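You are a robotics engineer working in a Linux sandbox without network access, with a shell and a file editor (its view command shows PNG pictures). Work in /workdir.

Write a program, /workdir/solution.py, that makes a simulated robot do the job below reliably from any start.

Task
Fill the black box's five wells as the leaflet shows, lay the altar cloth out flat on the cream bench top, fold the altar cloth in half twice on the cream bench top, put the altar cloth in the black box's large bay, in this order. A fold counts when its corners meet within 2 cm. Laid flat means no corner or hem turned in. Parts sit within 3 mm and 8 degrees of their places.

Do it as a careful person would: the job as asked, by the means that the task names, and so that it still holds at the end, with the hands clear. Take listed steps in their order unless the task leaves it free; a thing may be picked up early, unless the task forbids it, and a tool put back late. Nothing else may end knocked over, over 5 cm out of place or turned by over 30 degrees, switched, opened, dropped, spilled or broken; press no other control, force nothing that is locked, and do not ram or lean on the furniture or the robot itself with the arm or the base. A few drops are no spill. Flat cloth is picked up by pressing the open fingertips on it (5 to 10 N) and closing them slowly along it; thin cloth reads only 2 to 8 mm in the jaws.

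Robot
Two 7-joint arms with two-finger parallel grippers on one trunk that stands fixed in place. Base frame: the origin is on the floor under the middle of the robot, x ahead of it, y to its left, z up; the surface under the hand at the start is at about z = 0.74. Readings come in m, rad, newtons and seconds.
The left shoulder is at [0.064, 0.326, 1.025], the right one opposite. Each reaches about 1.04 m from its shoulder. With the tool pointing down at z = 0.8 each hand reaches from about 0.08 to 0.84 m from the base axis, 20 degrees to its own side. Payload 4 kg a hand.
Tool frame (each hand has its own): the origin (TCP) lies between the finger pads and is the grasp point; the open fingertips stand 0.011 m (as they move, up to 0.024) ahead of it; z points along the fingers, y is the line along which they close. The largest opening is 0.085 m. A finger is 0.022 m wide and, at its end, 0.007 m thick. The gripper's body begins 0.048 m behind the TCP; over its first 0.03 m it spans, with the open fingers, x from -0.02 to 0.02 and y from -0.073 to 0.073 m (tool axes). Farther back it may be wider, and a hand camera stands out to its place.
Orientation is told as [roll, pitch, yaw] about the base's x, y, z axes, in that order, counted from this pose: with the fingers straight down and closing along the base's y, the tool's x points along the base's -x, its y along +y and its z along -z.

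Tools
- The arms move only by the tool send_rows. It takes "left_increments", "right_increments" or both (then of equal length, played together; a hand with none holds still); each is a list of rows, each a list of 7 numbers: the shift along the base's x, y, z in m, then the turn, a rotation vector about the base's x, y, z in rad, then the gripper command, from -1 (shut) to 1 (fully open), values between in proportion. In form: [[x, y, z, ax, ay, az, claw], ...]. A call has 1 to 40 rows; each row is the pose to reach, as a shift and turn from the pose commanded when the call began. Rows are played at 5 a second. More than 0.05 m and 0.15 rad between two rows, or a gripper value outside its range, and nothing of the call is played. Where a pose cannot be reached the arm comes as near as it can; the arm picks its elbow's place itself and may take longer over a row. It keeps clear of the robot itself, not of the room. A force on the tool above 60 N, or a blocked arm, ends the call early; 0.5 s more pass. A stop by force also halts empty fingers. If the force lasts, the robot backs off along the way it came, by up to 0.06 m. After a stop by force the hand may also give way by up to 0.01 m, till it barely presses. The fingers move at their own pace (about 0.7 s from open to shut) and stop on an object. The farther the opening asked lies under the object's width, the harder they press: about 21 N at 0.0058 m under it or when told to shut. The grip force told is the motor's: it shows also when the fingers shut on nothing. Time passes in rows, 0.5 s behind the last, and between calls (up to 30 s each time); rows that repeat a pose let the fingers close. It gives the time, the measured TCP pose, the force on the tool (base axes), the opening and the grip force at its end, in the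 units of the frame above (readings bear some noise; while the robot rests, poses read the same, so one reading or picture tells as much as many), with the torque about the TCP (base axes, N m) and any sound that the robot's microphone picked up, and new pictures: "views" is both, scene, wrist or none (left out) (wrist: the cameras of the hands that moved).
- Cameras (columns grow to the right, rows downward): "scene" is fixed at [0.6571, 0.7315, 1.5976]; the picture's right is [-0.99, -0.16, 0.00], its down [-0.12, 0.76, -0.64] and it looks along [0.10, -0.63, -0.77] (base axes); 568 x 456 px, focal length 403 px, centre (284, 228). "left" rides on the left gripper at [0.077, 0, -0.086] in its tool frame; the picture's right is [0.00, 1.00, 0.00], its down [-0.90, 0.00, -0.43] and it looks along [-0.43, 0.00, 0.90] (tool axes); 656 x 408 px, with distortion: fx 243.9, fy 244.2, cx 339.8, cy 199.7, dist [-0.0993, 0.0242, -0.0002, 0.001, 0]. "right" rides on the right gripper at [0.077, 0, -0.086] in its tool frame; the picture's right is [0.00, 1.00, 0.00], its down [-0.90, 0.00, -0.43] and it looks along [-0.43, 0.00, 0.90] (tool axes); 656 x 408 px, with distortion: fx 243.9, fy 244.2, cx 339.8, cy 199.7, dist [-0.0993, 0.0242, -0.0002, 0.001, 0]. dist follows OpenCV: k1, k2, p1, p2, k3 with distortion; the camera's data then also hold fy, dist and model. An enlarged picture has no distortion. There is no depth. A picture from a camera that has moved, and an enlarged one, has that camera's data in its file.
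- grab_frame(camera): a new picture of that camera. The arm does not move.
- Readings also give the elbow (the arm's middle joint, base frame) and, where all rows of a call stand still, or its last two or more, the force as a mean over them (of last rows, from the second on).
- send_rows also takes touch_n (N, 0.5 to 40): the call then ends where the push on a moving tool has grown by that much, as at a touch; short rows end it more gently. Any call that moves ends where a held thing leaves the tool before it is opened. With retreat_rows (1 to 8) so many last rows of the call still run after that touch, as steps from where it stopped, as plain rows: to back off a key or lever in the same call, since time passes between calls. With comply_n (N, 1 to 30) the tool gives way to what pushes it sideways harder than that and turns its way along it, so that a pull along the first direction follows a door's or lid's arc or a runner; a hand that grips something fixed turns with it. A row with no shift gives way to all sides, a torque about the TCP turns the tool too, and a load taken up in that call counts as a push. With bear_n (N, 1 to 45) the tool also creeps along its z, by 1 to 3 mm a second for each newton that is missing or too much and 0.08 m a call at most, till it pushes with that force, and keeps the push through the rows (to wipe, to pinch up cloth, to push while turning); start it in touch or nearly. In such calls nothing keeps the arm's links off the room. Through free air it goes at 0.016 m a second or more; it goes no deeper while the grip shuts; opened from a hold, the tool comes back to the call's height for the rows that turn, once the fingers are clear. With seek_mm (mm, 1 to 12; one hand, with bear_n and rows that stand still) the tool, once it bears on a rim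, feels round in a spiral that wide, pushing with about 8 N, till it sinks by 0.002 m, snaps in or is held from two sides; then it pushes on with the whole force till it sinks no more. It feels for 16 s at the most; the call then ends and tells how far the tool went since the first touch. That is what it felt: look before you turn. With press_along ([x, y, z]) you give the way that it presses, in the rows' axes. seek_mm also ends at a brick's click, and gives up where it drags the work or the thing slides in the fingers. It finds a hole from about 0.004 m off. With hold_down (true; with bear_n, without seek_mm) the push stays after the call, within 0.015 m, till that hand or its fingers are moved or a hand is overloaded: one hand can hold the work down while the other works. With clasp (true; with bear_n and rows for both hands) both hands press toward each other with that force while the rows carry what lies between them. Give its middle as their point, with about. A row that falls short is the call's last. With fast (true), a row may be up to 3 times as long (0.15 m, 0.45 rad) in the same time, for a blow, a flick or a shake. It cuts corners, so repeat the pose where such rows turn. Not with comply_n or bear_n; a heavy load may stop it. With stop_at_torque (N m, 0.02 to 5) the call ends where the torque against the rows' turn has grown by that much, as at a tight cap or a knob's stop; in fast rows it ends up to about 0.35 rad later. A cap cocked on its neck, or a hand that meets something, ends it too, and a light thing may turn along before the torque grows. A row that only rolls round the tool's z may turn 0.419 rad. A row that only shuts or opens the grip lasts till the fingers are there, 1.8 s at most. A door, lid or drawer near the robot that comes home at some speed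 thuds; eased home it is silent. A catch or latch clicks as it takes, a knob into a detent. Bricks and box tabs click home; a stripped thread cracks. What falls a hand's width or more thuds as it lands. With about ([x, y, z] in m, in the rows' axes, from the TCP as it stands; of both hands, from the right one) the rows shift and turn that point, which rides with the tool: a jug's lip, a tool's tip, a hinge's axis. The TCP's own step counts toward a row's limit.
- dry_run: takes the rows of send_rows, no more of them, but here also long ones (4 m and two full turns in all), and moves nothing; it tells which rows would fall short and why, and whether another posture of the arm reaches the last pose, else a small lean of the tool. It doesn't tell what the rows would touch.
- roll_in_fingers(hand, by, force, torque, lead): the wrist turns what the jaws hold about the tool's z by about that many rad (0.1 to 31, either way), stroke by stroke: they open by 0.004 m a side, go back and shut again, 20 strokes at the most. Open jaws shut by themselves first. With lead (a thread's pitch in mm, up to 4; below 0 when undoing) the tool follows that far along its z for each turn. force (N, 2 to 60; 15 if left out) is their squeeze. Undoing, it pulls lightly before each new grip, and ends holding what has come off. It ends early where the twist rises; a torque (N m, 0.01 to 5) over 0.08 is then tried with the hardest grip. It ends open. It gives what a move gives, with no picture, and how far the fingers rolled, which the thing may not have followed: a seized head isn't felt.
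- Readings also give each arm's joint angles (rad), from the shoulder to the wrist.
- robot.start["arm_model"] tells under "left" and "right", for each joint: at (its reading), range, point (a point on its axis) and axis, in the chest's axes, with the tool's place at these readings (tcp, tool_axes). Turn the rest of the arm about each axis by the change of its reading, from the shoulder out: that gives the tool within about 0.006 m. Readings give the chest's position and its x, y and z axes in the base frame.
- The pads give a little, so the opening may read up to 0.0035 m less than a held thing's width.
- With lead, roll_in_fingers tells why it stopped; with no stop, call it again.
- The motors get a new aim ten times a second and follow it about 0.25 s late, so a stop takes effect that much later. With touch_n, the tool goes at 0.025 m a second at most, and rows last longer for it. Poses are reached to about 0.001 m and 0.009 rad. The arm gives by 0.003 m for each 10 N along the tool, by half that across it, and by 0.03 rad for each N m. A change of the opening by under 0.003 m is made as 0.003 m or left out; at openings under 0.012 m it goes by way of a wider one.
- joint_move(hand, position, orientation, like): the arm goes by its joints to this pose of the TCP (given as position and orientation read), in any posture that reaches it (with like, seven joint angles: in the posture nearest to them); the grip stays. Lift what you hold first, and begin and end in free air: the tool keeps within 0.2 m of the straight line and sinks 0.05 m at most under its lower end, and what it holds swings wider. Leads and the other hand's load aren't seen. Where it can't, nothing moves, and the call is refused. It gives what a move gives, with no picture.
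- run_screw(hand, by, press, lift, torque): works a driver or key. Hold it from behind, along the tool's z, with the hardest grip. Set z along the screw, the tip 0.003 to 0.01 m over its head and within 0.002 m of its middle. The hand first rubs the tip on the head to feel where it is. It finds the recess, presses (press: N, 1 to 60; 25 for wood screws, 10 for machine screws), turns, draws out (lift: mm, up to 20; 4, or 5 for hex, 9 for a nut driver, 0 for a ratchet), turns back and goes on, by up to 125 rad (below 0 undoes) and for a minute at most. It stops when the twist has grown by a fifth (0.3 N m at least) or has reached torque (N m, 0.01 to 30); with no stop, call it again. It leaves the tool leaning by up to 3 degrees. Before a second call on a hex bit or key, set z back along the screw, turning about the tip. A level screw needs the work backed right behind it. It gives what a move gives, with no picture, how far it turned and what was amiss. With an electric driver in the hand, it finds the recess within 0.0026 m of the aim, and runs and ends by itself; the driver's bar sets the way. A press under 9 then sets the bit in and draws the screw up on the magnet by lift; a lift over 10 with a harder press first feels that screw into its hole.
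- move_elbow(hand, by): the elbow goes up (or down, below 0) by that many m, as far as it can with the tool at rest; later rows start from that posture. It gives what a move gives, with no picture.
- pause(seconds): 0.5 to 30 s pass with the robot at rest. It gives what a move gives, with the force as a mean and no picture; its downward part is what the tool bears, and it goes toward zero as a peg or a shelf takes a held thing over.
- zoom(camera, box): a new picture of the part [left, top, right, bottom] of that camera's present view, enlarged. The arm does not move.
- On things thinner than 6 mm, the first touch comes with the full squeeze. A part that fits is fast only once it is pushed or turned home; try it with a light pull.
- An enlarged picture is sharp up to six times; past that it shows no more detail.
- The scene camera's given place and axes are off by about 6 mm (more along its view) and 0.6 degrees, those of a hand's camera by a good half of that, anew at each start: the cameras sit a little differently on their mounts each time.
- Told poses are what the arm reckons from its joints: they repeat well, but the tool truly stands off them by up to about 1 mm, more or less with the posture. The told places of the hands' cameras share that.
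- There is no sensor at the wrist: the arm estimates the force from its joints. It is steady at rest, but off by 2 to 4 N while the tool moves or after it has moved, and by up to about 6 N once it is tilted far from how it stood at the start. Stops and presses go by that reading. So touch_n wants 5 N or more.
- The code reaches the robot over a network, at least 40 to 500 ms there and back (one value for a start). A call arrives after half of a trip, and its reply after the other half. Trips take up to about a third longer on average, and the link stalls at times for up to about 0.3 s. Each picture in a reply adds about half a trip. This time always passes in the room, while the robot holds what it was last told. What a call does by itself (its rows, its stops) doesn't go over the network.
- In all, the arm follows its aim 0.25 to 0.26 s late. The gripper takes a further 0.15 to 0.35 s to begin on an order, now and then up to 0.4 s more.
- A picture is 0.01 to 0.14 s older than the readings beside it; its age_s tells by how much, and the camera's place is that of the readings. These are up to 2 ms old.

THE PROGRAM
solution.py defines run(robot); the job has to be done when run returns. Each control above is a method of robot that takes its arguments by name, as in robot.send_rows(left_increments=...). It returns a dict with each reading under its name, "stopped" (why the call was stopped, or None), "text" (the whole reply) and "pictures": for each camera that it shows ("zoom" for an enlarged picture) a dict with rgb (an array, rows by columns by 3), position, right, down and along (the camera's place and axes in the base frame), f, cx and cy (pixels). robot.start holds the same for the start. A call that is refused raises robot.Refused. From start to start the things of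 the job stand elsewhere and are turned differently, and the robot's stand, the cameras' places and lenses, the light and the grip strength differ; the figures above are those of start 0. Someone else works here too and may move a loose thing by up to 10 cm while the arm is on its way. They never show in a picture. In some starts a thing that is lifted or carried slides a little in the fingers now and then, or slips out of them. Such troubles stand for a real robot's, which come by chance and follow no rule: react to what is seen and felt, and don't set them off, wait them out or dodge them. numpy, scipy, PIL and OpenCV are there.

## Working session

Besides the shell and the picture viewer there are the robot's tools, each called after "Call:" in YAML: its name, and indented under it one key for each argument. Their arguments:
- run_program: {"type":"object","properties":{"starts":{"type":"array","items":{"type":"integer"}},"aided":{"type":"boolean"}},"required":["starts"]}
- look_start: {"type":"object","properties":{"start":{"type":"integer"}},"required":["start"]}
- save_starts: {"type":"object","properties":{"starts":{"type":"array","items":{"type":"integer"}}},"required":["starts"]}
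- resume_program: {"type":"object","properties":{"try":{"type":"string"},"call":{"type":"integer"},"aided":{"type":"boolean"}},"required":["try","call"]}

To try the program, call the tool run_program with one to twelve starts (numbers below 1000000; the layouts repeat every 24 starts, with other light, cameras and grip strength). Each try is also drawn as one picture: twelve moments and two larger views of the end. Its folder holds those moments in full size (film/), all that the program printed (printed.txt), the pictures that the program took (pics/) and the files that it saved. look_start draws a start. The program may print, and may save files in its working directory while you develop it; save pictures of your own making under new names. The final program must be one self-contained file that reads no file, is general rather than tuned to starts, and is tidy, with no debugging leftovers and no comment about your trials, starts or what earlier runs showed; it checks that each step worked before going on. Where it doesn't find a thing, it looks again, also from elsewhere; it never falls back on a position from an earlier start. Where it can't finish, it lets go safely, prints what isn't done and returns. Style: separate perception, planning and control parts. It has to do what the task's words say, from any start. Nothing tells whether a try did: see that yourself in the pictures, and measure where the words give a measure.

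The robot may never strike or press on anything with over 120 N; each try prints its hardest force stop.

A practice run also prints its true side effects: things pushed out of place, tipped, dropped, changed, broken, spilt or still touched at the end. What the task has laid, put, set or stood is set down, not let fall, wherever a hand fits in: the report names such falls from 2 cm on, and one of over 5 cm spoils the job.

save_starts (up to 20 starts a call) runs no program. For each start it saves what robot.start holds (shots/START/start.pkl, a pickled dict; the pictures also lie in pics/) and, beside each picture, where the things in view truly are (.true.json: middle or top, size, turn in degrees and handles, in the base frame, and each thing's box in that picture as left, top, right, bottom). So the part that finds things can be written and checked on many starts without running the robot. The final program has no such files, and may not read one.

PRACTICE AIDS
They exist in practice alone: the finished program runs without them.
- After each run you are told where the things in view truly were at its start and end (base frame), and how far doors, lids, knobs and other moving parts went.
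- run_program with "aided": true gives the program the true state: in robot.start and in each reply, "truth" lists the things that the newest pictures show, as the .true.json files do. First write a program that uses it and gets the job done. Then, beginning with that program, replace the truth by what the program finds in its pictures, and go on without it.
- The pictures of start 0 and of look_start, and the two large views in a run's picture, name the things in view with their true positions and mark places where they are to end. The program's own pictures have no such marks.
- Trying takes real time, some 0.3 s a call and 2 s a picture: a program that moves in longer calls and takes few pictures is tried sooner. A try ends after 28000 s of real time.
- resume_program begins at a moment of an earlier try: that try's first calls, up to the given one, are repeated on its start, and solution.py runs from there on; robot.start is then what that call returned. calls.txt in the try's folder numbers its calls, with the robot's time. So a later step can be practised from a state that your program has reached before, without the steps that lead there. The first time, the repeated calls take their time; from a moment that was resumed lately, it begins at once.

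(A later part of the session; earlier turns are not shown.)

```bash
cd /workdir && cat src/f2_plan_cloth.py
```

```text
# ======================================================================================
# Planning: the cloth
# ======================================================================================

TOUCH_Z = 0.765     # of the TCP when the fingertips stand on the bench
HELD_BELOW = 0.018  # from the TCP down to the pinched cloth
TIGHT, ROOMY = 0.004, 0.012 # reach to spare for a move to be made now, and for one that is only foreseen
OVER_CLOTH, ARMS_BERTH = 0.85, 0.04
CORNER_INSET, CORNER_LEAN = 0.035, 0.35
MOSTLY_OPEN = 0.64  # a share of the cloth that no doubled one shows
WIPE_OPEN, WIPE_INSET, WIPE_BEYOND, WIPE_LEANS = 0.013, 0.028, 0.003, (0.25, 0.38, 0.5, 0.65, 0.8)


@dataclass(frozen=True)
class Sweep:
    """How held cloth is lifted and laid down again."""
    lift: tuple       # the held line's shift toward the trailing side, and its height, before it travels
    waypoints: tuple  # its distance from where it ends, its height, the hands' tilt, and their further swing for reach
    lead: float       # the laid cloth reaches from this far before the held line
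    trail: float      # to this far behind it
    width: float
    border: float     # bench left free before it


# Just after the hem has met the bench the way down is shallow, so that the hem trails and is not turned under.
HANG = Sweep((0.0, 1.0), ((0.42, 1.2, 0.3, 1.1), (0.4, 1.165, 0.3, 1.1), (0.35, 1.14, 0.3, 1.1), (0.2, 0.99, 0.3, 0.8),
                          (0.05, 0.82, 0.15, 0.5), (0.0, 0.773, 0.0, 0.5)), 0.03, 0.39, 0.22, 0.05)
SPREAD = Sweep((0.0, 0.95), ((0.32, 1.075, 0.5, 1.0), (0.31, 1.05, 0.5, 1.0), (0.27, 1.033, 0.5, 1.0), (0.16, 0.925, 0.4, 0.8),
                             (0.05, 0.808, 0.15, 0.4), (0.0, 0.771, 0.0, 0.3)), 0.025, 0.291, 0.316, 0.025)
UNFURL = Sweep((0.0, 0.95), ((0.27, 1.02, 0.3, 1.0), (0.26, 0.985, 0.3, 1.0), (0.22, 0.965, 0.3, 1.0), (0.14, 0.895, 0.25, 0.8),
                             (0.05, 0.805, 0.1, 0.5), (0.0, 0.772, 0.0, 0.4)), 0.02, 0.22, 0.44, 0.02)


@dataclass(frozen=True)
class Flap:
    """A part of the cloth that is slid out over the bench's edge, to be taken by its faces."""
    ends: tuple    # choices of the corners round the flap, with those opposite; the best first
    length: float  # of the cloth between the jaws


HEM = Flap((([0, 1], [3, 2]), ([1, 2], [0, 3]), ([2, 3], [1, 0]), ([3, 0], [2, 1])), 0.019)
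SHORT_END = Flap((([2, 1], [3, 0]), ([3, 0], [2, 1])), 0.019)
OPEN_CORNER = Flap((([0], [2]),), 0.036)


@dataclass(frozen=True)
class Lay:
    """How a flap is laid on the rest of the cloth."""
    pull: float     # each hand draws outward by this much, to keep the hem taut
    aside: float    # the flap is laid this far to one side, since the next step shifts it back
    bend: float     # let go, the flap falls this much further than its held length
    opening: float
    ending: tuple   # the fingertips' advance and height where they let go, and as they draw away


ONE_LAYER = Lay(0.004, 0.005, 0.016, 0.05, ((0.0, 0.014), (0.034, 0.022), (0.04, 0.064)))
TWO_LAYERS = Lay(0.0, 0.005, 0.016, 0.04, ((0.0, 0.014), (0.02, 0.022), (0.03, 0.064)))
EDGE_TILT, EDGE_OPEN, EDGE_GAP, EDGE_DIP, EDGE_PLAY = 1.0, 0.07, 0.004, 0.043, 0.018
HEM_SEAT, END_SEAT = 0.13, 0.052         # from the middle of a hem to each hand; from a half's open corner to the hand
SLIDE_LAG, SLIDE_LAG_TURN = 0.003, 0.03  # of the cloth behind the fingertips that slide it
HALF_Z, QUARTER_Z = BENCH_Z + 0.005, BENCH_Z + 0.008


@dataclass
class Slide:
    """The poses {hand: poses} of fingertips that press on the cloth with this opening, and where it then lies."""
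    strokes: dict
    opening: float
    patch: np.ndarray


@dataclass
class Carry:
    """The poses {hand: pose} for taking a flap, lifting it, laying it down and drawing away with this opening;
    and where the cloth then lies."""
    grip: list
    lift: list
    lay: list
    leave: list
    opening: float
    patch: np.ndarray

    @classmethod
    def along(cls, routes, lifts, opening, patch):
        """From each hand's poses: five for the grip, so many for the lift, the rest but two for laying down."""
        poses = [dict(zip(routes, together)) for together in zip(*routes.values())]
        return cls(poses[:5], poses[5:5 + lifts], poses[5 + lifts:-2], poses[-2:], opening, patch)


def tipped(way, angle):
    """The turn that swings downward fingers toward this bearing."""
    return turn(-angle * heading(way + PI / 2))


def by_tips(point, way, tilt, side, splay=0.0, opening=0.0):
    """The pose with the lower fingertip at the point. The fingers tilt toward `way` and close in that upright plane,
    unless they have taken the flap turned aside by `splay`."""
    axes = tipped(way, tilt - EDGE_TILT) @ tipped(way + splay, EDGE_TILT) @ tool(way + splay + side * PI / 2)
    return point + opening / 2 * np.sign(axes[2, 1]) * axes[:, 1] - (0.024 - 1.6 * opening ** 2) * axes[:, 2], axes


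def tips_route(hand, stations, side, splay, margin, **limits):
    """The poses for these stations (point, way, least tilt, greatest tilt), or None if one is out of reach."""
    route = [next((pose for pose in (by_tips(point, way, tilt, side, splay) for tilt in np.arange(least, most + 0.01, 0.05))
                   if spare_reach(hand, *pose, **limits) > margin), None) for point, way, least, most in stations]
    return route if all(route) else None


def hands_apart(poses, berth=0.015):
    """Whether the two arms with their hands and cameras keep this far from each other, uncrossed."""
    if len(poses) < 2:
        return True
    balls = []
    for hand in HANDS:
        at, axes = poses[hand]
        wrist = at - WRIST_TO_TCP * axes[:, 2]
        elbow = wrist - FOREARM * forearm_way(wrist - SHOULDER[hand])
        balls.append(np.vstack([np.linspace(wrist, elbow, 6), np.linspace(elbow, SHOULDER[hand], 7)[1:3],
                                at - np.outer((0.05, 0.12, 0.18, 0.24), axes[:, 2]), at + axes @ CAMERA_SEAT]))
    radii = np.array([0.053] * 8 + [0.04, 0.042, 0.048, 0.048, 0.03])
    gaps = np.linalg.norm(balls[0][:, None] - balls[1], axis=-1) - radii[:, None] - radii
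    return gaps.min() > berth and balls[0][0, 1] > balls[1][0, 1] - 0.04


@dataclass
class Pinch:
    """Where the fingers gather a ridge of cloth, the bearing of the ridge on the camera's side and the lean along it."""
    point: np.ndarray
    facing: float
    lean: float

    def pose(self, z=TOUCH_Z):
        return at_height(self.point, z), tool(self.facing, self.lean)


def pinches_along(hand, point, ridge, leans, margin):
    """The pinches in reach whose fingers lean along the ridge by these angles; the camera stays on the upper side."""
    options = [Pinch(point, wrap(ridge + flip), lean * np.cos(flip)) for lean in leans for flip in (0.0, PI)]
    return [pinch for pinch in options if pinch.lean > -0.2 and reaches(hand, *pinch.pose(), margin)]


@dataclass
class Hold:
    """The pinches {hand: Pinch} that hold the cloth, and a frame on their line that heads the way it is to trail."""
    pinches: dict
    line: Frame

    def poses(self, line, z, tilt, slack, margin):
        """The hands' poses with the held line brought to `line` at this height, or None."""
        poses = {}
        for hand, pinch in self.pinches.items():
            point = line.point(*self.line.local(pinch.point), z - HELD_BELOW)
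            held = -HELD_BELOW * pinch.pose()[1][2]
            axes = tipped(line.yaw, tilt) @ tool(pinch.facing + line.yaw - self.line.yaw, pinch.lean)
            swings = (tipped(bearing(point - SHOULDER[hand]), swing) @ axes for swing in np.arange(0, slack + 0.01, 0.1))
            poses[hand] = next(((point - swung @ held, swung) for swung in swings
                                if spare_reach(hand, point - swung @ held, swung) > margin), None)
            if not poses[hand]:
                return None
        return poses if hands_apart(poses) else None

    def route(self, goal, sweep, margin):
        """The hands' poses from the lift on until the cloth is laid with its held line on `goal`, or None."""
        back, top, tilt, slack = sweep.waypoints[0]
        swing, lifted = wrap(goal.yaw - self.line.yaw), self.line.point(sweep.lift[0], 0, 0)
        stations = [(Frame((1 - share) * lifted + share * goal.point(back, 0, 0), self.line.yaw + share * swing),
                     top if share else sweep.lift[1], share * tilt, slack)
                    for share in np.linspace(0, 1, 3 + int(abs(swing) / 0.45))[:-1]]
        stations += [(Frame(goal.point(back, 0, 0), goal.yaw), *rest) for back, *rest in sweep.waypoints]
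        route = []
        for station in reversed(stations):
            route.insert(0, self.poses(*station, margin))
            if not route[0]:
                return None
        return route


@dataclass(frozen=True)
class Stretch:
    """A way to hang the cloth from two corners."""
    span: float   # between the hands when the cloth is taut
    splay: float  # between each corner's bisector and the way the cloth trails
    sweep: Sweep

    def hold(self, pinches, corners, width):
        """The hold on the corners {hand: Corner}, the left one as seen along the trail first, with the hands this far apart."""
        first, second = (pinches[hand].point for hand in corners)
        line, square = Frame((first + second) / 2, bearing(second - first) + PI / 2), {}
        for (hand, corner), side in zip(corners.items(), (1, -1)):
            flipped = np.cos(pinches[hand].facing - corner.inward) < 0
            square[hand] = Pinch(line.point(0, side * width / 2, 0), line.yaw - side * self.splay + PI * flipped,
                                 0.0 if flipped else CORNER_LEAN)
        return Hold(square, line)


BY_EDGE, BY_DIAGONAL = Stretch(0.245, PI / 4, SPREAD), Stretch(0.375, PI / 2, UNFURL)


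def footprint(goal, sweep, trail=None):
    """The laid cloth's corners, counter-clockwise from the left end of the held side."""
    lead, trail, half = -sweep.lead, trail or sweep.trail, sweep.width / 2
    return np.array([goal.point(*corner, goal.origin[2]) for corner in ((lead, half), (lead, -half), (trail, -half), (trail, half))])


class Layout:
    """Plans where on the bench the cloth is worked, so that each later step stays in reach."""

    def __init__(self, bench, box, box_hand, usual, berth=ARMS_BERTH):
        """With `usual`, only the leans of the hands that suit each step best are tried."""
        self.bench, self.box, self.box_hand, self.usual, self.berth = bench, box, box_hand, usual, berth
        self.places, self.foreseen = {}, {}

    def leans(self, best, others):
        return best if self.usual else best + others

    def side_by_side(self, poses):
        """Whether both hands can come down to these poses together."""
        return all(hands_apart({hand: (at_height(at, z), axes) for hand, (at, axes) in poses.items()}, self.berth)
                   for z in (TOUCH_Z, OVER_CLOTH))

    def is_free(self, quad, border=0.01, gap=0.04):
        """Whether the four-sided patch lies on the bench's front half, this far from its edge and from the box."""
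        rim = np.vstack([np.linspace(a, b, 8) for a, b in zip(quad, np.roll(quad, 1, 0))])
        wells = np.array([well_of(self.box, part) for part in PARTS])
        aheads = self.bench.local(rim)[:, 0]
        return (border < aheads.min() and aheads.max() < 0.38 and box_clearance(self.box, rim).min() > gap
                and np.linalg.norm(rim[:, None] - wells, axis=-1).min() > 0.11)

    def is_clear(self, point):
        """Whether fingertips can press here: on the bench beside the box, or well inside its bay."""
        return (0.012 < self.bench.local(point)[0] < 0.38 and box_clearance(self.box, point) > 0.05
                or np.abs(self.box.local(point)).max() < BAY_HALF - 0.055)

    def goals(self, sweep):
        """Free places for the held line, those first that lie near the robot with the cloth trailing away from it."""
        if sweep not in self.places:
            options, depth = [], sweep.lead + sweep.trail
            for quarter, ahead, left in itertools.product(range(4), (0.0, 0.035, 0.08), np.arange(-0.6, 0.61, 0.03)):
                way = self.bench.yaw + quarter * PI / 2
                middle = self.bench.point(sweep.border + ahead + (sweep.width if quarter % 2 else depth) / 2, left, BENCH_Z)
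                goal = Frame(middle + (sweep.lead - depth / 2) * heading(way), way)
                if self.is_free(footprint(goal, sweep, max(sweep.trail, sweep.waypoints[1][0]))):
                    options.append((abs(middle[1]) + 2 * ahead + 0.2 * abs(wrap(way)), goal))
            self.places[sweep] = [goal for _, goal in sorted(options, key=lambda option: option[0])]
        return self.places[sweep]

    def allows(self, step, quad):
        """Whether a later step could be planned, with reach to spare, for cloth that lies on this patch."""
        key = step, quad.round(3).tobytes()
        if key not in self.foreseen:
            self.foreseen[key] = bool(step(self, quad, ROOMY))
        return self.foreseen[key]

    def lay(self, hold, sweep):
        """A goal and the route that lays the held cloth there, or None."""
        if hold.poses(hold.line, sweep.lift[1], 0.0, sweep.waypoints[0][3], TIGHT):
            for goal in self.goals(sweep):
                route = hold.route(goal, sweep, TIGHT)
                if route:
                    return goal, route
        return None

    def landing(self, point):
        """Places where hanging cloth can be set down, the nearest to this point first."""
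        spots = self.bench.grid([0.1], np.arange(-0.5, 0.51, 0.03), BENCH_Z)[0]
        return sorted(spots, key=lambda spot: span(spot, point) + (box_clearance(self.box, spot) < 0.18))

    # ---- spreading

    def corner_pinches(self, hand, corner):
        point = corner.point + CORNER_INSET * heading(corner.inward)
        return [pinch for askew in (0.0, 0.5, -0.5) if self.is_clear(point) for pinch in
                pinches_along(hand, point, corner.inward + askew, (CORNER_LEAN, 0.1, 0.6, -0.35, -0.6), TIGHT)]

    def stretch(self, stretch, first, second):
        """Which hand takes which of the two corners, and how: (stretch, {hand: Corner}, {hand: Pinch}) or None."""
        for hands in sorted(itertools.permutations(HANDS), key=lambda hands: (second.point - first.point)[1] * OUTWARD[hands[0]]):
            corners = dict(zip(hands, (first, second)))
            for pair in itertools.product(*(self.corner_pinches(hand, corners[hand])[:4] for hand in hands)):
                pinches = dict(zip(hands, pair))
                hold = stretch.hold(pinches, corners, stretch.span)
                if (self.side_by_side({hand: pinch.pose() for hand, pinch in pinches.items()})
                        and all(turns_freely(hand, pinches[hand], hold.pinches[hand]) for hand in hands)
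                        and hold.poses(hold.line, 0.86, 0.0, 0.6, TIGHT) and self.lay(hold, stretch.sweep)):
< truncated lines 287-318 >
...  plan = self.lay(hold, HANG)
                    if plan:
                        return hold, *plan
        return None

    def wipe(self, hand, corner, goal, least_lean=0.0):
        """The poses that slide the corner under the fingertips until it lies like the goal, or None."""
        ends = [end.point + WIPE_INSET * heading(end.inward) for end in (corner, goal)]
        swing, poses = np.clip(wrap(goal.inward - corner.inward), -1.2, 1.2), []
        for share in np.linspace(0, 1, 4):
            at = at_height((1 - share) * ends[0] + share * ends[1], TOUCH_Z)
            away, facing = bearing(at - SHOULDER[hand]), bearing(ends[0] - SHOULDER[hand]) + (share - 0.5) * swing
            leaning = (tipped(away, lean) @ tool(facing) for lean in WIPE_LEANS if lean >= least_lean and self.is_clear(at))
            poses.append(next(((at, axes) for axes in leaning if reaches(hand, at, axes, TIGHT)), None))
        return poses if all(poses) else None

    def wipes(self, moves):
        """Hands for the first of these moves (corner, goal) that one can make, and for a second along with it."""
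        alone = [(hand, move) for move in moves for hand in sorted(HANDS, key=lambda hand: span(move[1].point, SHOULDER[hand]))
                 if self.wipe(hand, *move)]
        if not alone:
            return None
        hand, first = alone[0]
        leans = sorted(itertools.product((0.0, 0.5, 0.8), repeat=2), key=sum)
        for second in (move for move in moves if move is not first):
            orders = sorted(itertools.permutations(HANDS), key=lambda hands: (second[1].point - first[1].point)[1] * OUTWARD[hands[0]])
            for least, hands in itertools.product(leans, orders):
                wipes = {hand: self.wipe(hand, *move, lean) for hand, move, lean in zip(hands, (first, second), least)}
                if all(wipes.values()) and all(self.side_by_side(dict(zip(wipes, poses))) for poses in zip(*wipes.values())):
                    return wipes
        return {hand: self.wipe(hand, *first)}

    def draw_out(self, outline):
        """The wipe that draws a plain, outlying corner of the heap along the bench, to the side where there is room."""
        left = self.bench.local(outline.middle)[1]
        side = np.sign(self.bench.local(self.box.origin)[1] + 0.45 - left)
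        outlying = [(corner.merit + 5 * out, corner) for corner in outline.corners()
                    for out in [side * (self.bench.local(corner.point)[1] - left)] if out > 0.03 and corner.merit > 0.6]
        for (_, corner), length in itertools.product(sorted(outlying, key=lambda option: -option[0]), (0.3, 0.25, 0.2)):
            goal = self.bench.point(0.16, left + side * length, BENCH_Z)
            wipes = self.wipes([(corner, Corner(goal, bearing(outline.middle - goal), 1.0))])
            if wipes:
                return wipes
        return None

    def square_up(self, outline):
        """The wipes that bring two corners onto a square that can be folded: those that lie far off, or else
        the two opposite ones that most need drawing apart."""
        corners = outline.four_corners()
        if not corners:
            return None
        points = np.array([corner.point for corner in corners])
        near = self.bench.local(points.mean(0))[1]
        for left in sorted(np.arange(-0.6, 0.61, 0.015), key=lambda left: abs(left - near)):
            square = footprint(Frame(self.bench.point(SPREAD.border + SPREAD.lead, left, BENCH_Z), self.bench.yaw), SPREAD)
            if self.is_free(square, gap=0.03) and self.allows(Layout.foldable, square):
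                square = in_order_of(points, square)
                outward = (square - square.mean(0)) / span(square[0], square.mean(0))
                ways = np.linalg.norm(square - points, axis=1)
                gains = ((square - points) * outward).sum(1) + 0.3 * ways
                order = np.argsort(-ways if np.sort(ways)[-2] > 0.1 else -gains - 100 * (gains + np.roll(gains, 2)))
                return self.wipes([(corners[k], Corner(square[k] + WIPE_BEYOND * outward[k], bearing(-outward[k]), 1.0))
                                   for k in order])
        return None

    # ---- folding

    def straighten(self, outline):
        """The wipe that draws a kink out of the stack by its far corner, or None."""
        tip = max(outline.points[list(outline.farthest)], key=lambda point: self.bench.local(point)[0])
        inward = bearing(outline.middle - tip)
        return self.wipes([(Corner(tip, inward, 1.0), Corner(tip - 0.06 * heading(inward), inward, 1.0))])

    def slide(self, quad, middle, swing, margin):
        """The poses {hand: poses} that slide the stack under the fingertips to this place and turn it so far; or None."""
        start, left = quad.mean(0), self.bench.local(middle)[1]
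        pivots = [(start + middle) / 2] * int(abs(swing) < 0.3)
        pivots += [self.bench.point(span(quad[0], start), left + shift, BENCH_Z) for shift in (0, 0.04, -0.04, 0.08, -0.08)]
        shares = np.r_[0, np.linspace(0.15, 1, 1 + int(abs(swing) / 0.4)), 1] * (swing + SLIDE_LAG_TURN * np.tanh(10 * swing))
        for leans, pivot in itertools.product(((0.0,), (0.0, 0.15, -0.15, 0.3, -0.3, 0.45)), pivots):
            points = [start, *[pivot] * (len(shares) - 2), middle + SLIDE_LAG * unit(at_height(middle - pivot, 0) + 1e-9)]
            if not all(self.is_free(moved(quad, *station), -0.06, 0.02) for station in list(zip(points, shares))[1:]):
                continue
            for hand, aside in itertools.product(sorted(HANDS, key=lambda hand: span(pivot, SHOULDER[hand])), (0, 0.5, -0.5)):
                facing = bearing(pivot - SHOULDER[hand]) - 0.25 * OUTWARD[hand] - swing / 2 + aside
                poses = [next((pose for pose in (pressing(point, facing + share, lean) for lean in leans)
                               if reaches(hand, *pose, margin)), None) for point, share in zip(points, shares)]
                if all(poses):
                    return {hand: poses}
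        return None

    def placing(self, quad, flap, ends, left):
        """The middle and the turn with which the cloth's flap overhangs at this place along the edge."""
        tip, back = (quad[corners] for corners in ends)
        across = bearing(tip[1] - tip[0]) + PI / 2 if flap is HEM else bearing(back.mean(0) - tip.mean(0))
        overhang = flap.length + EDGE_GAP + 0.002
        return self.bench.point(span(tip.mean(0), back.mean(0)) / 2 - overhang, left, BENCH_Z), wrap(self.bench.yaw - across)

    def slide_out(self, quad, flap, then, margin):
        """The slide that makes the flap overhang where the step `then` can follow, or None."""
        here = self.bench.local(quad.mean(0))[1]
        options = itertools.product(range(len(flap.ends)), np.r_[here, np.arange(-0.6, 0.61, 0.02)])
        for end, left in sorted(options, key=lambda option: abs(option[1] - here) + 2 * option[0]):
            middle, swing = self.placing(quad, flap, flap.ends[end], left)
            patch = moved(quad, middle, swing)
            if self.is_free(patch, -0.06, 0.025) and then(self, patch, margin + 0.008):
                strokes = self.slide(quad, middle, swing, margin)
                if strokes:
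                    return Slide(strokes, EDGE_OPEN, patch)
        return None

    def foldable(self, quad, margin, shift=0.0):
        """Where the flat cloth lies once it is drawn straight over the edge and shifted along it, if it can be folded there."""
        middle, swing = self.placing(quad, HEM, self.nearest_end(quad, HEM), self.bench.local(quad.mean(0))[1] + shift)
        patch = moved(quad, middle, swing)
        return abs(swing) < 0.2 and self.is_free(patch, -0.06, 0.025) and self.first_fold(patch, margin + 0.008) and [patch]

    def slide_flat(self, quad, margin):
        """The slide that makes a hem overhang, or None. One layer would buckle if pushed, so it is drawn by two corners."""
        def seat(cloth, k, beyond):
            inward = bearing(cloth.mean(0) - cloth[k])
            return Corner(cloth[k] + 0.035 * (k in near) * heading(self.bench.yaw) - beyond * heading(inward), inward, 1.0)

        near, far = self.nearest_end(quad, HEM)
        leading = far if self.room(quad[near].mean(0), 0.0) > HEM.length + EDGE_PLAY / 2 else near
        for shift in (0.0, -0.015, 0.015, -0.03, 0.03, -0.045, 0.045):
            for patch in self.foldable(quad, margin, shift) or []:
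                strokes = self.wipes([(seat(quad, k, 0.0), seat(patch, k, 0.002)) for k in leading])
                if strokes and len(strokes) == 2:
                    return Slide(strokes, WIPE_OPEN, patch)
        return None

    def slide_half(self, quad, margin):
        return self.slide_out(quad, SHORT_END, Layout.second_fold, margin)

    def slide_quarter(self, quad, margin):
        return self.slide_out(quad, OPEN_CORNER, Layout.stow, margin)

    def nearest_end(self, quad, flap):
        return min(flap.ends, key=lambda ends: self.bench.local(quad[ends[0]].mean(0))[0])

    def lip(self, flap, tip, back, splay=0.0):
        """If the cloth from `back` to `tip` overhangs as the flap should: a frame where the fingertips meet on it."""
        way, depth = bearing(back - tip), self.room(tip, 0.0)
        if abs(wrap(way - self.bench.yaw)) > 0.12 or not -0.006 < depth - flap.length < EDGE_PLAY:
            return None
        return Frame(at_height(tip + min(self.room(tip, splay), flap.length) * heading(way), BENCH_Z + 0.002), way)

    def room(self, point, splay):
        """How far a fingertip can go on from this point toward the bench's edge."""
        return -self.bench.local(point)[0] - EDGE_GAP - 0.011 * abs(np.sin(splay))

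    def edge_grip(self, hand, lip, side, splay, margin):
        """The poses that bring the lower finger in under the drooping flap, raise it and shut the jaws; or None."""
        inmost = self.room(lip.origin, splay)
        grip = [by_tips(lip.point(ahead, 0, lip.origin[2] + rise), lip.yaw, EDGE_TILT, side, splay, opening)
                for ahead, rise, opening in ((-0.033, 0.02, EDGE_OPEN), (-0.033, -EDGE_DIP, EDGE_OPEN),
                                             (inmost, -EDGE_DIP, EDGE_OPEN), (inmost, 0, EDGE_OPEN), (0, 0.003, 0.0))]
        return grip if all(spare_reach(hand, *pose) > margin for pose in grip) else None

    def double(self, hand, flap, tip, back, lay, splay, margin):
        """One hand's poses that take the overhanging tip, lay it on the point `back` and draw away; or None."""
        lip, side = self.lip(flap, tip, back, splay), -OUTWARD[hand]
        if not lip:
            return None
        crease, arm = span(lip.origin, back) - CLOTH_SIDE / 2, CLOTH_SIDE / 2 - span(tip, lip.origin) - lay.bend
        arc = [(ahead * arm, rise * arm, tilt) for ahead, rise, tilt in ((-0.63, 0.68, 0.7), (0, 1.05, 0.3), (0.63, 0.65, 0.25))]
        arc += [(arm + ahead, rise, 0.25) for ahead, rise in lay.ending]
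        stations = [(lip.point(crease + ahead, -side * lay.pull, back[2] + rise), lip.yaw, tilt, tilt + 0.35) for ahead, rise, tilt in arc]
        grip = self.edge_grip(hand, lip, side, splay, margin)
        route = grip and tips_route(hand, stations, side, splay, margin)
        return route and grip + route

    def first_fold(self, quad, margin):
        """The carry that lays the overhanging hem on the opposite one, or None. The crease joins the patch's first two corners."""
        hem, back = (quad[corners] for corners in self.nearest_end(quad, HEM))
        routes = {}
        for hand in HANDS:
            seats = [side.mean(0) + (OUTWARD[hand] * HEM_SEAT + aside) * unit(side[0] - side[1])
                     for side, aside in ((hem, 0.0), (back, ONE_LAYER.aside))]
            splays = self.leans((0.0, 0.1, 0.2, 0.3), (0.38, 0.45, 0.52, -0.15, -0.3))
            routes[hand] = next(filter(None, (self.double(hand, HEM, *seats, ONE_LAYER, OUTWARD[hand] * splay, margin)
                                              for splay in splays)), None)
            if not routes[hand]:
                return None
        patch = np.vstack([(hem + back) / 2, back[::-1]])
        wrists = [at - WRIST_TO_TCP * axes[:, 2] for (at, axes), *_ in routes.values()]
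        return Carry.along(routes, 2, ONE_LAYER.opening, patch + (HALF_Z - patch[0, 2]) * UP) if span(*wrists) > 0.14 else None

    def second_fold(self, quad, margin):
        """The carry that lays the half's overhanging end on its other one, or None. All layers end at the patch's first corner."""
        near, far = self.nearest_end(quad, SHORT_END)
        tip, back = (quad[k] + (END_SEAT - aside) * unit(quad[creased] - quad[k])
                     for (k, creased), aside in ((near, 0.0), (far, TWO_LAYERS.aside)))
        creased = (quad[[1, 3]] + quad[[0, 2]]) / 2
        patch = np.array([quad[3], quad[0], *creased] if 3 in far else [quad[2], *creased[::-1], quad[1]])
        for hand in sorted(HANDS, key=lambda hand: span(tip, SHOULDER[hand])):
            route = self.double(hand, SHORT_END, tip, back, TWO_LAYERS, 0.0, margin + 0.01)
            if route:
                return Carry.along({hand: route}, 2, TWO_LAYERS.opening, patch + (QUARTER_Z - patch[0, 2]) * UP)
        return None

    def stow(self, quad, margin):
        """The carry that takes the quarter by its first corner and trails it across the bay toward the wells; or None."""
        hand, lip = self.box_hand, self.lip(OPEN_CORNER, quad[0], quad[2])
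        if not lip:
            return None
        side = max((1, -1), key=lambda side: np.cos(self.box.yaw + side * 0.75 * PI - self.bench.yaw))
        bay = Frame(self.box.origin, self.box.yaw + side * 0.75 * PI)
        stations = [(lip.point(0.05, 0, 0.847), lip.yaw, 0.75, 0.9), (lip.point(0.11, 0, 0.98), lip.yaw, 0.45, 0.8)]
        stations += [(bay.point(ahead, 0, z), bay.yaw, tilt, tilt + slack) for ahead, z, tilt, slack in (
            (0.07, 0.98, 0.45, 0.45), (0.1, 0.93, 0.45, 0.45), (0.084, 0.908, 0.45, 0.4), (0.036, 0.86, 0.45, 0.3),
            (-0.012, 0.806, 0.4, 0.2), (-0.053, 0.764, 0.3, 0.1))]
        grip, route = self.edge_grip(hand, lip, side, 0.0, margin), tips_route(hand, stations, side, 0.0, margin, most_twist=2.95)
        if not (grip and route):
            return None
        leave = [(route[-1][0] + rise * UP, route[-1][1]) for rise in (0.008, 0.07)]
        return Carry.along({hand: grip + route + leave}, 3, 0.025, moved(quad + 0.005 * UP, bay.origin, bay.yaw - lip.yaw))


def pressing(point, facing, lean):
    """The pose whose wide open fingertips stand on either side of the point."""
    return at_height(point - 0.017 * np.sin(lean) * heading(facing), TOUCH_Z), tool(facing, lean)


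def turns_freely(hand, before, after):
    """Whether the wrist gets from one pinch's facing to the other's the short way round."""
    return abs(free_facing(hand, *before.pose(), before.facing) - free_facing(hand, *after.pose(), after.facing)) < PI
```

```bash
cd /workdir && cat src/e2_cloth.py src/a_head.py src/j_run.py src/z_dev.py
```

```text
# ======================================================================================
# Perception: the cloth
# ======================================================================================

CLOTH_SIDE = 0.316
OUTLINE_STEP = 0.002


@dataclass
class Corner:
    """A pointed place of the cloth's outline, the bearing of its bisector, and how much it looks like a true corner."""
    point: np.ndarray
    inward: float
    merit: float


@dataclass
class Outline:
    """The cloth's outline in a picture, counter-clockwise in even steps, and which of its points are no hidden stretch."""
    view: View
    points: np.ndarray
    sure: np.ndarray

    @property
    def area(self):
        return cv2.contourArea(self.points[:, :2].astype(np.float32))

    @property
    def share(self):
        return self.area / CLOTH_SIDE ** 2

    @property
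    def middle(self):
        moments = cv2.moments(self.points[:, :2].astype(np.float32))
        return np.array([moments["m10"] / moments["m00"], moments["m01"] / moments["m00"], self.points[0, 2]])

    def chords(self, length):
        """From each point, the vectors to the points this far on and this far back."""
        count = round(length / OUTLINE_STEP)
        return np.roll(self.points, -count, 0) - self.points, np.roll(self.points, count, 0) - self.points

    def angles(self, length):
        on, back = self.chords(length)
        return (np.arctan2(back[:, 1], back[:, 0]) - np.arctan2(on[:, 1], on[:, 0])) % (2 * PI)

    def corners(self):
        """The pointed places, in their order round the outline."""
        fine, coarse, (on, back) = self.angles(0.01), self.angles(0.034), self.chords(0.034)
        sharpness, corners = fine + self.angles(0.02), []
        for index in np.flatnonzero((fine < 2.15) & (coarse < 2.2)):
            near = np.arange(index - 10, index + 11) % len(fine)
            if sharpness[index] == sharpness[near].min() and self.sure[near[4:-4]].mean() > 0.8:
                blunt, rounded = coarse[index] - PI / 2, fine[index] - min(coarse[index], PI / 2)
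                merit = 1 - max(0.8 * blunt, -0.3 * blunt) - 1.2 * max(rounded - 0.25, 0)
                corners.append(Corner(self.points[index], bearing(unit(on[index]) + unit(back[index])), merit))
        return [corner for corner in corners if corner.merit > 0]

    def tips(self, indices):
        """These places as corners, whatever their shape, in their order round the outline."""
        on, back = self.chords(0.06)
        return [Corner(self.points[index], bearing(unit(on[index]) + unit(back[index])), 1.0) for index in sorted(indices)]

    @property
    def farthest(self):
        spans = np.linalg.norm(self.points[:, None] - self.points, axis=-1)
        return np.unravel_index(spans.argmax(), spans.shape)

    def triangle(self):
        """The three corners of a cloth that lies doubled along its diagonal, or None."""
        first, second = self.points[list(self.farthest)]
        areas = np.abs(np.cross(self.points - first, second - first)[:, 2]) / 2
        fits = span(first, second) > 0.37 and self.area < 1.3 * areas.max()
        return self.tips([*self.farthest, areas.argmax()]) if fits else None

    def four_corners(self):
        """The four pointed places that are likeliest to be the corners of a mostly open cloth, or None."""
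        def merit(corners):
            points = np.array([corner.point for corner in corners])
            area = cv2.contourArea(points[:, :2].astype(np.float32)) / self.area
            return sum(corner.merit for corner in corners) + 3 * area if sides_of(points).max() < CLOTH_SIDE + 0.02 else 0

        best = max(itertools.combinations(self.corners(), 4), key=merit, default=None)
        return best if best and merit(best) > 3.8 else None

    def quad(self):
        """The corners of the four-sided figure that the outline is nearest to, counter-clockwise."""
        quad = np.c_[cv2.boxPoints(cv2.minAreaRect((self.points[:, :2] * 1000).astype(np.float32))) / 1000,
                     np.full(4, self.points[0, 2])]
        for reach in (0.03, 0.012):
            refined = []
            for before, corner, after in zip(np.roll(quad, 1, 0), quad, np.roll(quad, -1, 0)):
                normals, offsets = [], []
                for other in (before, after):
                    side = Frame(corner, bearing(other - corner))
                    along, off = side.local(self.points).T
                    used = self.sure & (along > 0.016) & (along < 0.085) & (np.abs(off) < reach)
                    slope, offset = np.polyfit(along[used], off[used], 1) if used.sum() > 12 else (0.0, 0.0)
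                    normals.append(heading(side.yaw + PI / 2 + np.arctan(slope))[:2])
                    offsets.append(normals[-1] @ side.point(0, offset, 0)[:2])
                refined.append(at_height(np.linalg.lstsq(np.array(normals), offsets, rcond=None)[0], corner[2]))
            quad = np.array(refined)
        return quad

    def departures(self, quad):
        """How far each point strays from the four-sided figure."""
        return np.abs(beyond(quad, self.points))

    def ledge(self, corner, other, length):
        """Where a lower layer stands out, it lies in the shade of the upper one. The plainest such step in shade
        along this length of the side from the corner toward the other: how far in it lies, and its depth."""
        side, insets = Frame(corner, bearing(other - corner)), np.arange(-0.003, 0.034, 0.0005)
        inward = np.sign(side.local(self.middle)[1])
        pixels = self.view.project(side.grid(np.arange(0.004, length, 0.001), inward * insets, corner[2]))
        plain = self.view.sample(cv2.erode(self.view.mask("purple").astype(np.float32), disc(1)), pixels) > 0.99
        light = np.log(self.view.sample(self.view.shade[2], pixels) + 0.01)
        steps = cv2.blur((light[:, 6:] - light[:, :-6]) * (plain[:, 6:] & plain[:, :-6]), (1, 13))
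        plainest = np.argsort(steps.max(1))[len(steps) // 2:]
        return float(np.median(insets[3 + steps.argmax(1)[plainest]])), float(np.median(steps.max(1)[plainest]))


def sides_of(quad):
    return np.linalg.norm(np.roll(quad, -1, 0) - quad, axis=1)


def beyond_sides(quad, points):
    """How far each point lies outside each side of the counter-clockwise figure; below 0 it lies inside."""
    normals = np.cross(np.roll(quad, -1, 0) - quad, UP) / sides_of(quad)[:, None]
    return ((points[:, None] - quad) * normals).sum(-1)


def beyond(quad, points):
    return beyond_sides(quad, points).max(1)


def moved(quad, middle, swing):
    return at_height(middle, quad[0, 2]) + (quad - quad.mean(0)) @ turn(swing * UP).T


def in_order_of(model, quad):
    """The same corners, beginning with the one that answers to the model's first."""
    return max((np.roll(quad, k, 0) for k in range(4)), key=lambda rolled: (rolled * (model - model.mean(0))).sum())


def find_cloth(view, z=BENCH_Z + 0.002):
    """The outline of the purple cloth with its gold print, as it lies at this height; or None."""
    purple = tidied(view.mask("purple"), 1, 0)
    pieces = blobs(purple, 300)
    if not pieces:
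        return None
    size = view.pixel_size(view.on_level(pieces[0].mean(0), z))
    hull = cv2.morphologyEx(purple.astype(np.uint8), cv2.MORPH_CLOSE, disc(0.02 / size)) > 0
    cloth = tidied(purple | (hull & view.mask("print", "dark")), 0, max(2, 0.004 / size))
    pixels = max(cv2.findContours(cloth.astype(np.uint8), cv2.RETR_EXTERNAL, cv2.CHAIN_APPROX_NONE)[0],
                 key=cv2.contourArea)[:, 0].astype(float)
    pixels = np.mean([np.roll(pixels, shift, 0) for shift in range(-1, 2)], 0)
    points = view.on_level(pixels, z)
    if cv2.contourArea(points[:, :2].astype(np.float32), oriented=True) < 0:
        points = points[::-1]
    lengths = np.r_[0, np.cumsum(np.linalg.norm(np.diff(points, axis=0), axis=1))]
    marks = np.arange(0, lengths[-1], OUTLINE_STEP)
    outline = Outline(view, np.column_stack([np.interp(marks, lengths, column) for column in points.T]), None)
    if not 0.005 < outline.area < 0.13:
        return None
    on, back = outline.chords(0.006)
    beside = view.project(outline.points + np.cross(on - back, UP) * max(0.4, 4 * size / 0.012))
    outline.sure = view.inside(beside) & (view.sample(view.mask("ground", "print").astype(np.float32), beside[None])[0] > 0.5)
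    return outline


def lies_flat(outline):
    """Whether the outline is the cloth's whole square, with no corner or hem turned in."""
    quad = outline.quad()
    tips = np.linalg.norm(outline.points[:, None] - quad, axis=-1).min(0)
    return (outline.share > 0.93 and sides_of(quad).min() > 0.95 * CLOTH_SIDE
            and tips.max() < 0.008 and outline.departures(quad).max() < 0.009 and outline.sure.mean() > 0.85)


def neat_quad(outline, model, open_corners, play):
    """The outline's corners in the model's order, if its layers meet at these corners and it is at most
    this much larger than the model; or None."""
    quad = in_order_of(model, outline.quad())
    excess = sides_of(quad) - sides_of(model)
    ledges = [[outline.ledge(quad[k], quad[k - by], length) for by in (1, 3)] for k in open_corners for length in (0.05, 0.11)]
    gaps = [np.hypot(*(inset * (depth > 0.09) for inset, depth in pair)) for pair in ledges]
    log("neat?", sides_of(quad), outline.departures(quad).max(), "gaps", np.array(gaps), quad[:, :2])  # DEV
    neat = -0.02 < excess.min() and excess.max() < play and outline.departures(quad).max() < 0.016 and max(gaps, default=0) < 0.022
    return quad if neat else None


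def fit_patch(outline, model, bench):
    """The model patch moved onto the outline, of which a part may droop over the bench's edge; None if they differ."""
    points = outline.points[outline.sure & (bench.local(outline.points)[:, 0] > 0.01)]
    if len(points) * OUTLINE_STEP < 0.6 * sides_of(model).sum():
        return None
    fit = least_squares(lambda move: beyond(moved(model, move, move[2]), points), [*outline.middle[:2], 0.0],
                        loss="soft_l1", f_scale=0.002)
    log("fit", fit.x, np.percentile(np.abs(fit.fun), [50, 90, 100]))  # DEV
    return moved(model, fit.x, fit.x[2]) if np.percentile(np.abs(fit.fun), 90) < 0.008 else None
"""Altar kit: fill the five wells, lay the cloth flat, fold it twice and put it in the bay."""
import functools
import itertools
from dataclasses import dataclass

import cv2
import numpy as np
from scipy.optimize import least_squares
from scipy.spatial.transform import Rotation

PI = np.pi
UP = np.array([0.0, 0.0, 1.0])
HANDS = ("left", "right")
BENCH_Z = 0.74
FULL_OPEN = 0.085


class Failed(Exception):
    """A step cannot be finished."""


# ======================================================================================
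# Geometry
# ======================================================================================

def turn(vector):
    return cv2.Rodrigues(np.array(vector, float))[0]


def heading(angle):
    return np.array([np.cos(angle), np.sin(angle), 0.0])


def bearing(vector):
    return float(np.arctan2(vector[1], vector[0]))


def wrap(angle, period=2 * PI):
    return (angle + period / 2) % period - period / 2


def unit(vector):
    return np.asarray(vector, float) / np.linalg.norm(vector)


def at_height(point, z):
    return np.array([point[0], point[1], z])


def span(a, b):
    """Horizontal distance."""
    return float(np.hypot(a[0] - b[0], a[1] - b[1]))


@dataclass
class Frame:
    """A level frame: a point, and the bearing of its first axis."""
    origin: np.ndarray
    yaw: float

    def point(self, ahead, left, z):
        return at_height(self.origin + ahead * heading(self.yaw) + left * heading(self.yaw + PI / 2), z)

    def local(self, points):
        """(ahead, left) of these points."""
        return (np.asarray(points) - self.origin) @ np.column_stack([heading(self.yaw), heading(self.yaw + PI / 2)])

    def grid(self, aheads, lefts, z):
        return (at_height(self.origin, z) + np.asarray(aheads)[:, None, None] * heading(self.yaw)
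                + np.asarray(lefts)[None, :, None] * heading(self.yaw + PI / 2))


TOOL_DOWN = np.diag([-1.0, 1.0, -1.0])


def tool(facing, lean=0.0, side=0.0):
    """Tool axes with the camera on the side `facing`. The fingers swing from straight down
    toward that side by `lean`, and then about the level facing axis toward its left by `side`."""
    return turn(UP * facing) @ turn([side, 0, 0]) @ turn([0, -lean, 0]) @ turn(UP * PI) @ TOOL_DOWN


def swing_and_facing(axes):
    """Split tool axes into the least swing from straight down and the facing before it."""
    normal = np.array([axes[1, 2], -axes[0, 2], 0.0])
    size = np.linalg.norm(normal)
    swing = normal / size * np.arctan2(size, -axes[2, 2]) if size > 1e-9 else np.zeros(3)
    return swing, bearing(turn(-swing) @ axes[:, 0])



# ======================================================================================
# The job
# ======================================================================================

def look_for_bench(arms, eyes):
    """The bench's frame, from the first pictures or else from looks ahead."""
    bench = find_bench([eyes.view(hand, eyes.lens[hand]) for hand in HANDS])
    for hand in HANDS:
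        arms.reset_posture(hand, *rest_pose(hand))
    for lean, facing in ((PLUMB_LEAN, 0.0), (0.8, 0.5), (0.8, -0.5)):
        if not bench:
            arms.move({hand: [Step(rest_pose(hand)[0], tool(facing, lean))] for hand in HANDS})
            bench = find_bench([eyes.look(hand, rebalance=True) for hand in HANDS])
    if not bench:
        raise Failed("the bench was not found")
    return bench


def withdraw(arms):
    """Set down what the hands still hold, open them and bring them clear."""
    for hand in HANDS:
        if arms.asked[hand] < 0.01 and arms.opening(hand) > HELD_OPENING:
            arms.go(hand, Step(at_height(arms.place(hand), TOUCH_Z)), touch_n=7)
            arms.go(hand, Step(opening=min(FULL_OPEN, arms.opening(hand) + 0.02), rows=3))
        arms.travel(hand, *rest_pose(hand), OVER_PARTS, FULL_OPEN)


def run(robot):
    arms = Arms(robot)
    _ARMS[0] = arms  # DEV
    eyes, wells, cloth = Eyes(robot, arms), None, None
    try:
        wells = Wells(arms, eyes, look_for_bench(arms, eyes))
        wells.fill()
        cloth = Cloth(arms, eyes, wells)
        cloth.fold_and_stow()
    except (Failed, robot.Refused) as trouble:
        print("Stopped:", trouble)
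    if cloth:
        cloth.set_down()
    withdraw(arms)
    undone = [f"seat the {part.name}" for part in PARTS if not wells or part not in wells.seated]
    undone += CLOTH_STEPS[cloth.done if cloth else 0:]
    print("Not done: " + "; ".join(undone) if undone else "The job is done.")
    show(arms, "end"); log("cpu", _time.process_time(), "real", _time.time() - _T0)  # DEV
import time as _time, pickle as _pickle
_T0=_time.time(); _ARMS=[None]; CAP=[1e9]; LOUD=[False]
def log(*a):
    t=_ARMS[0].reading['time_s'] if _ARMS[0] else 0
    if t>CAP[0]: CAP[0]=1e9; raise SystemExit
    line=' '.join(map(str,['[%5.1f]'%t,*[np.round(x,4).tolist() if isinstance(x,(np.ndarray,float)) else x for x in a]])).replace('np.float64','').replace('array','')
    open('log.txt','a').write(line+'\n')
    if LOUD[0]: print(line,flush=True)
def tr(A,name='altar cloth'):
    return {t['name']:t for t in A.reading.get('truth',[])}.get(name)
def show(A,tag=''):
    t=tr(A)
    if not t: log(tag,'no cloth truth'); return
    c=np.array(t['own_corners']); g=[(i,j,np.linalg.norm(c[i]-c[j])) for i in range(4) for j in range(i+1,4)]
    log(tag,'open',t['lies_open'],'top',t['top_z'],' '.join('(%.0f %.0f %.0f)'%tuple(1000*(p-[0,0,0.74])) for p in c),' '.join('%.0f'%(1000*d) for i,j,d in g)); return c
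def tell(A,part,pose=None,facing=0):
    t=tr(A,part.name)
    if not t: return ''
    if pose is None: return 'TRUE %s tilt %s yaw %s z %s'%(t['centre'],t.get('tilt'),t['yaw'],t['foot_top_z'])
    return 'TRUE d %s dz %.4f tilt %s'%(Frame(pose.foot,facing).local(np.array(t['centre'])).round(4).tolist(),t['foot_top_z'][0]-pose.foot[2],t.get('tilt'))
def boot(robot):
    r=robot.pause(seconds=0.5); g=lambda h:1.0 if r[h+'_opening']>0.08 else -1.0 if r[h+'_opening']<0.01 else r[h+'_opening']/0.0425-1
    robot.start=robot.send_rows(left_increments=[[0,0,0,0,0,0,g('left')]],right_increments=[[0,0,0,0,0,0,g('right')]],views='wrist')
    A=Arms(robot); _ARMS[0]=A; E=Eyes(robot,A); t=tr(A,'cream bench top'); yaw=wrap(np.radians(t['yaw']),PI)
    top=np.array(t.get('top',t.get('centre'))); return A,E,Frame(heading(yaw)*(top@heading(yaw)-0.36),yaw)
DEBUG=False; STOP=0
def boot2(robot,lead=None):
    A,E,bench=boot(robot); W=Wells(A,E,bench); W.seated=set(PARTS); W.prepare()
    return A,E,W,Cloth(A,E,W)
MOUNTS={(0.701,-0.386):[-0.002, -0.005, -0.0021, -0.0074, 0.0006, 0.0051],(0.75,-0.252):[0.0022, 0.0006, 0.0022, 0.0016, -0.0012, -0.0021],(0.387,-0.71):[0.0012, 0.0003, 0.0062, 0.0046, -0.0007, 0.0026],(0.712,-0.288):[0.0014, -0.001, 0.0042, -0.0014, 0.0027, 0.0001],(0.767,-0.223):[0.0012, -0.007, -0.0011, 0.0017, -0.0012, -0.0046],(0.77,-0.38):[0.0026, -0.0038, -0.0004, 0.002, -0.0033, -0.0024],(0.735,-0.328):[0.0013, -0.0021, 0.0021, -0.0013, 0.0015, -0.0004],(0.76,-0.366):[-0.0001, -0.0035, -0.0022, -0.0052, 0.0018, 0.0039],(0.75,-0.336):[-0.001, 0.0022, 0.001, 0.0015, 0.0031, 0.002]}
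def boot3(robot):
    A,E,bench=boot(robot); W=Wells(A,E,bench); W.seated=set(PARTS)
    T={t['name']:t for t in robot.grab_frame(camera='scene')['truth']}; bx=T['altar kit box']; by=np.radians(bx['yaw'])
    W.box=Frame(at_height(np.array(bx['centre'])-0.026*heading(by),0.745),by)
    E.mount['right']=np.array(MOUNTS[min(MOUNTS,key=lambda k:span(k,bx['centre']))])
    C=Cloth(A,E,W); C.place=np.array(T['altar cloth']['centre']); return A,E,W,C
```

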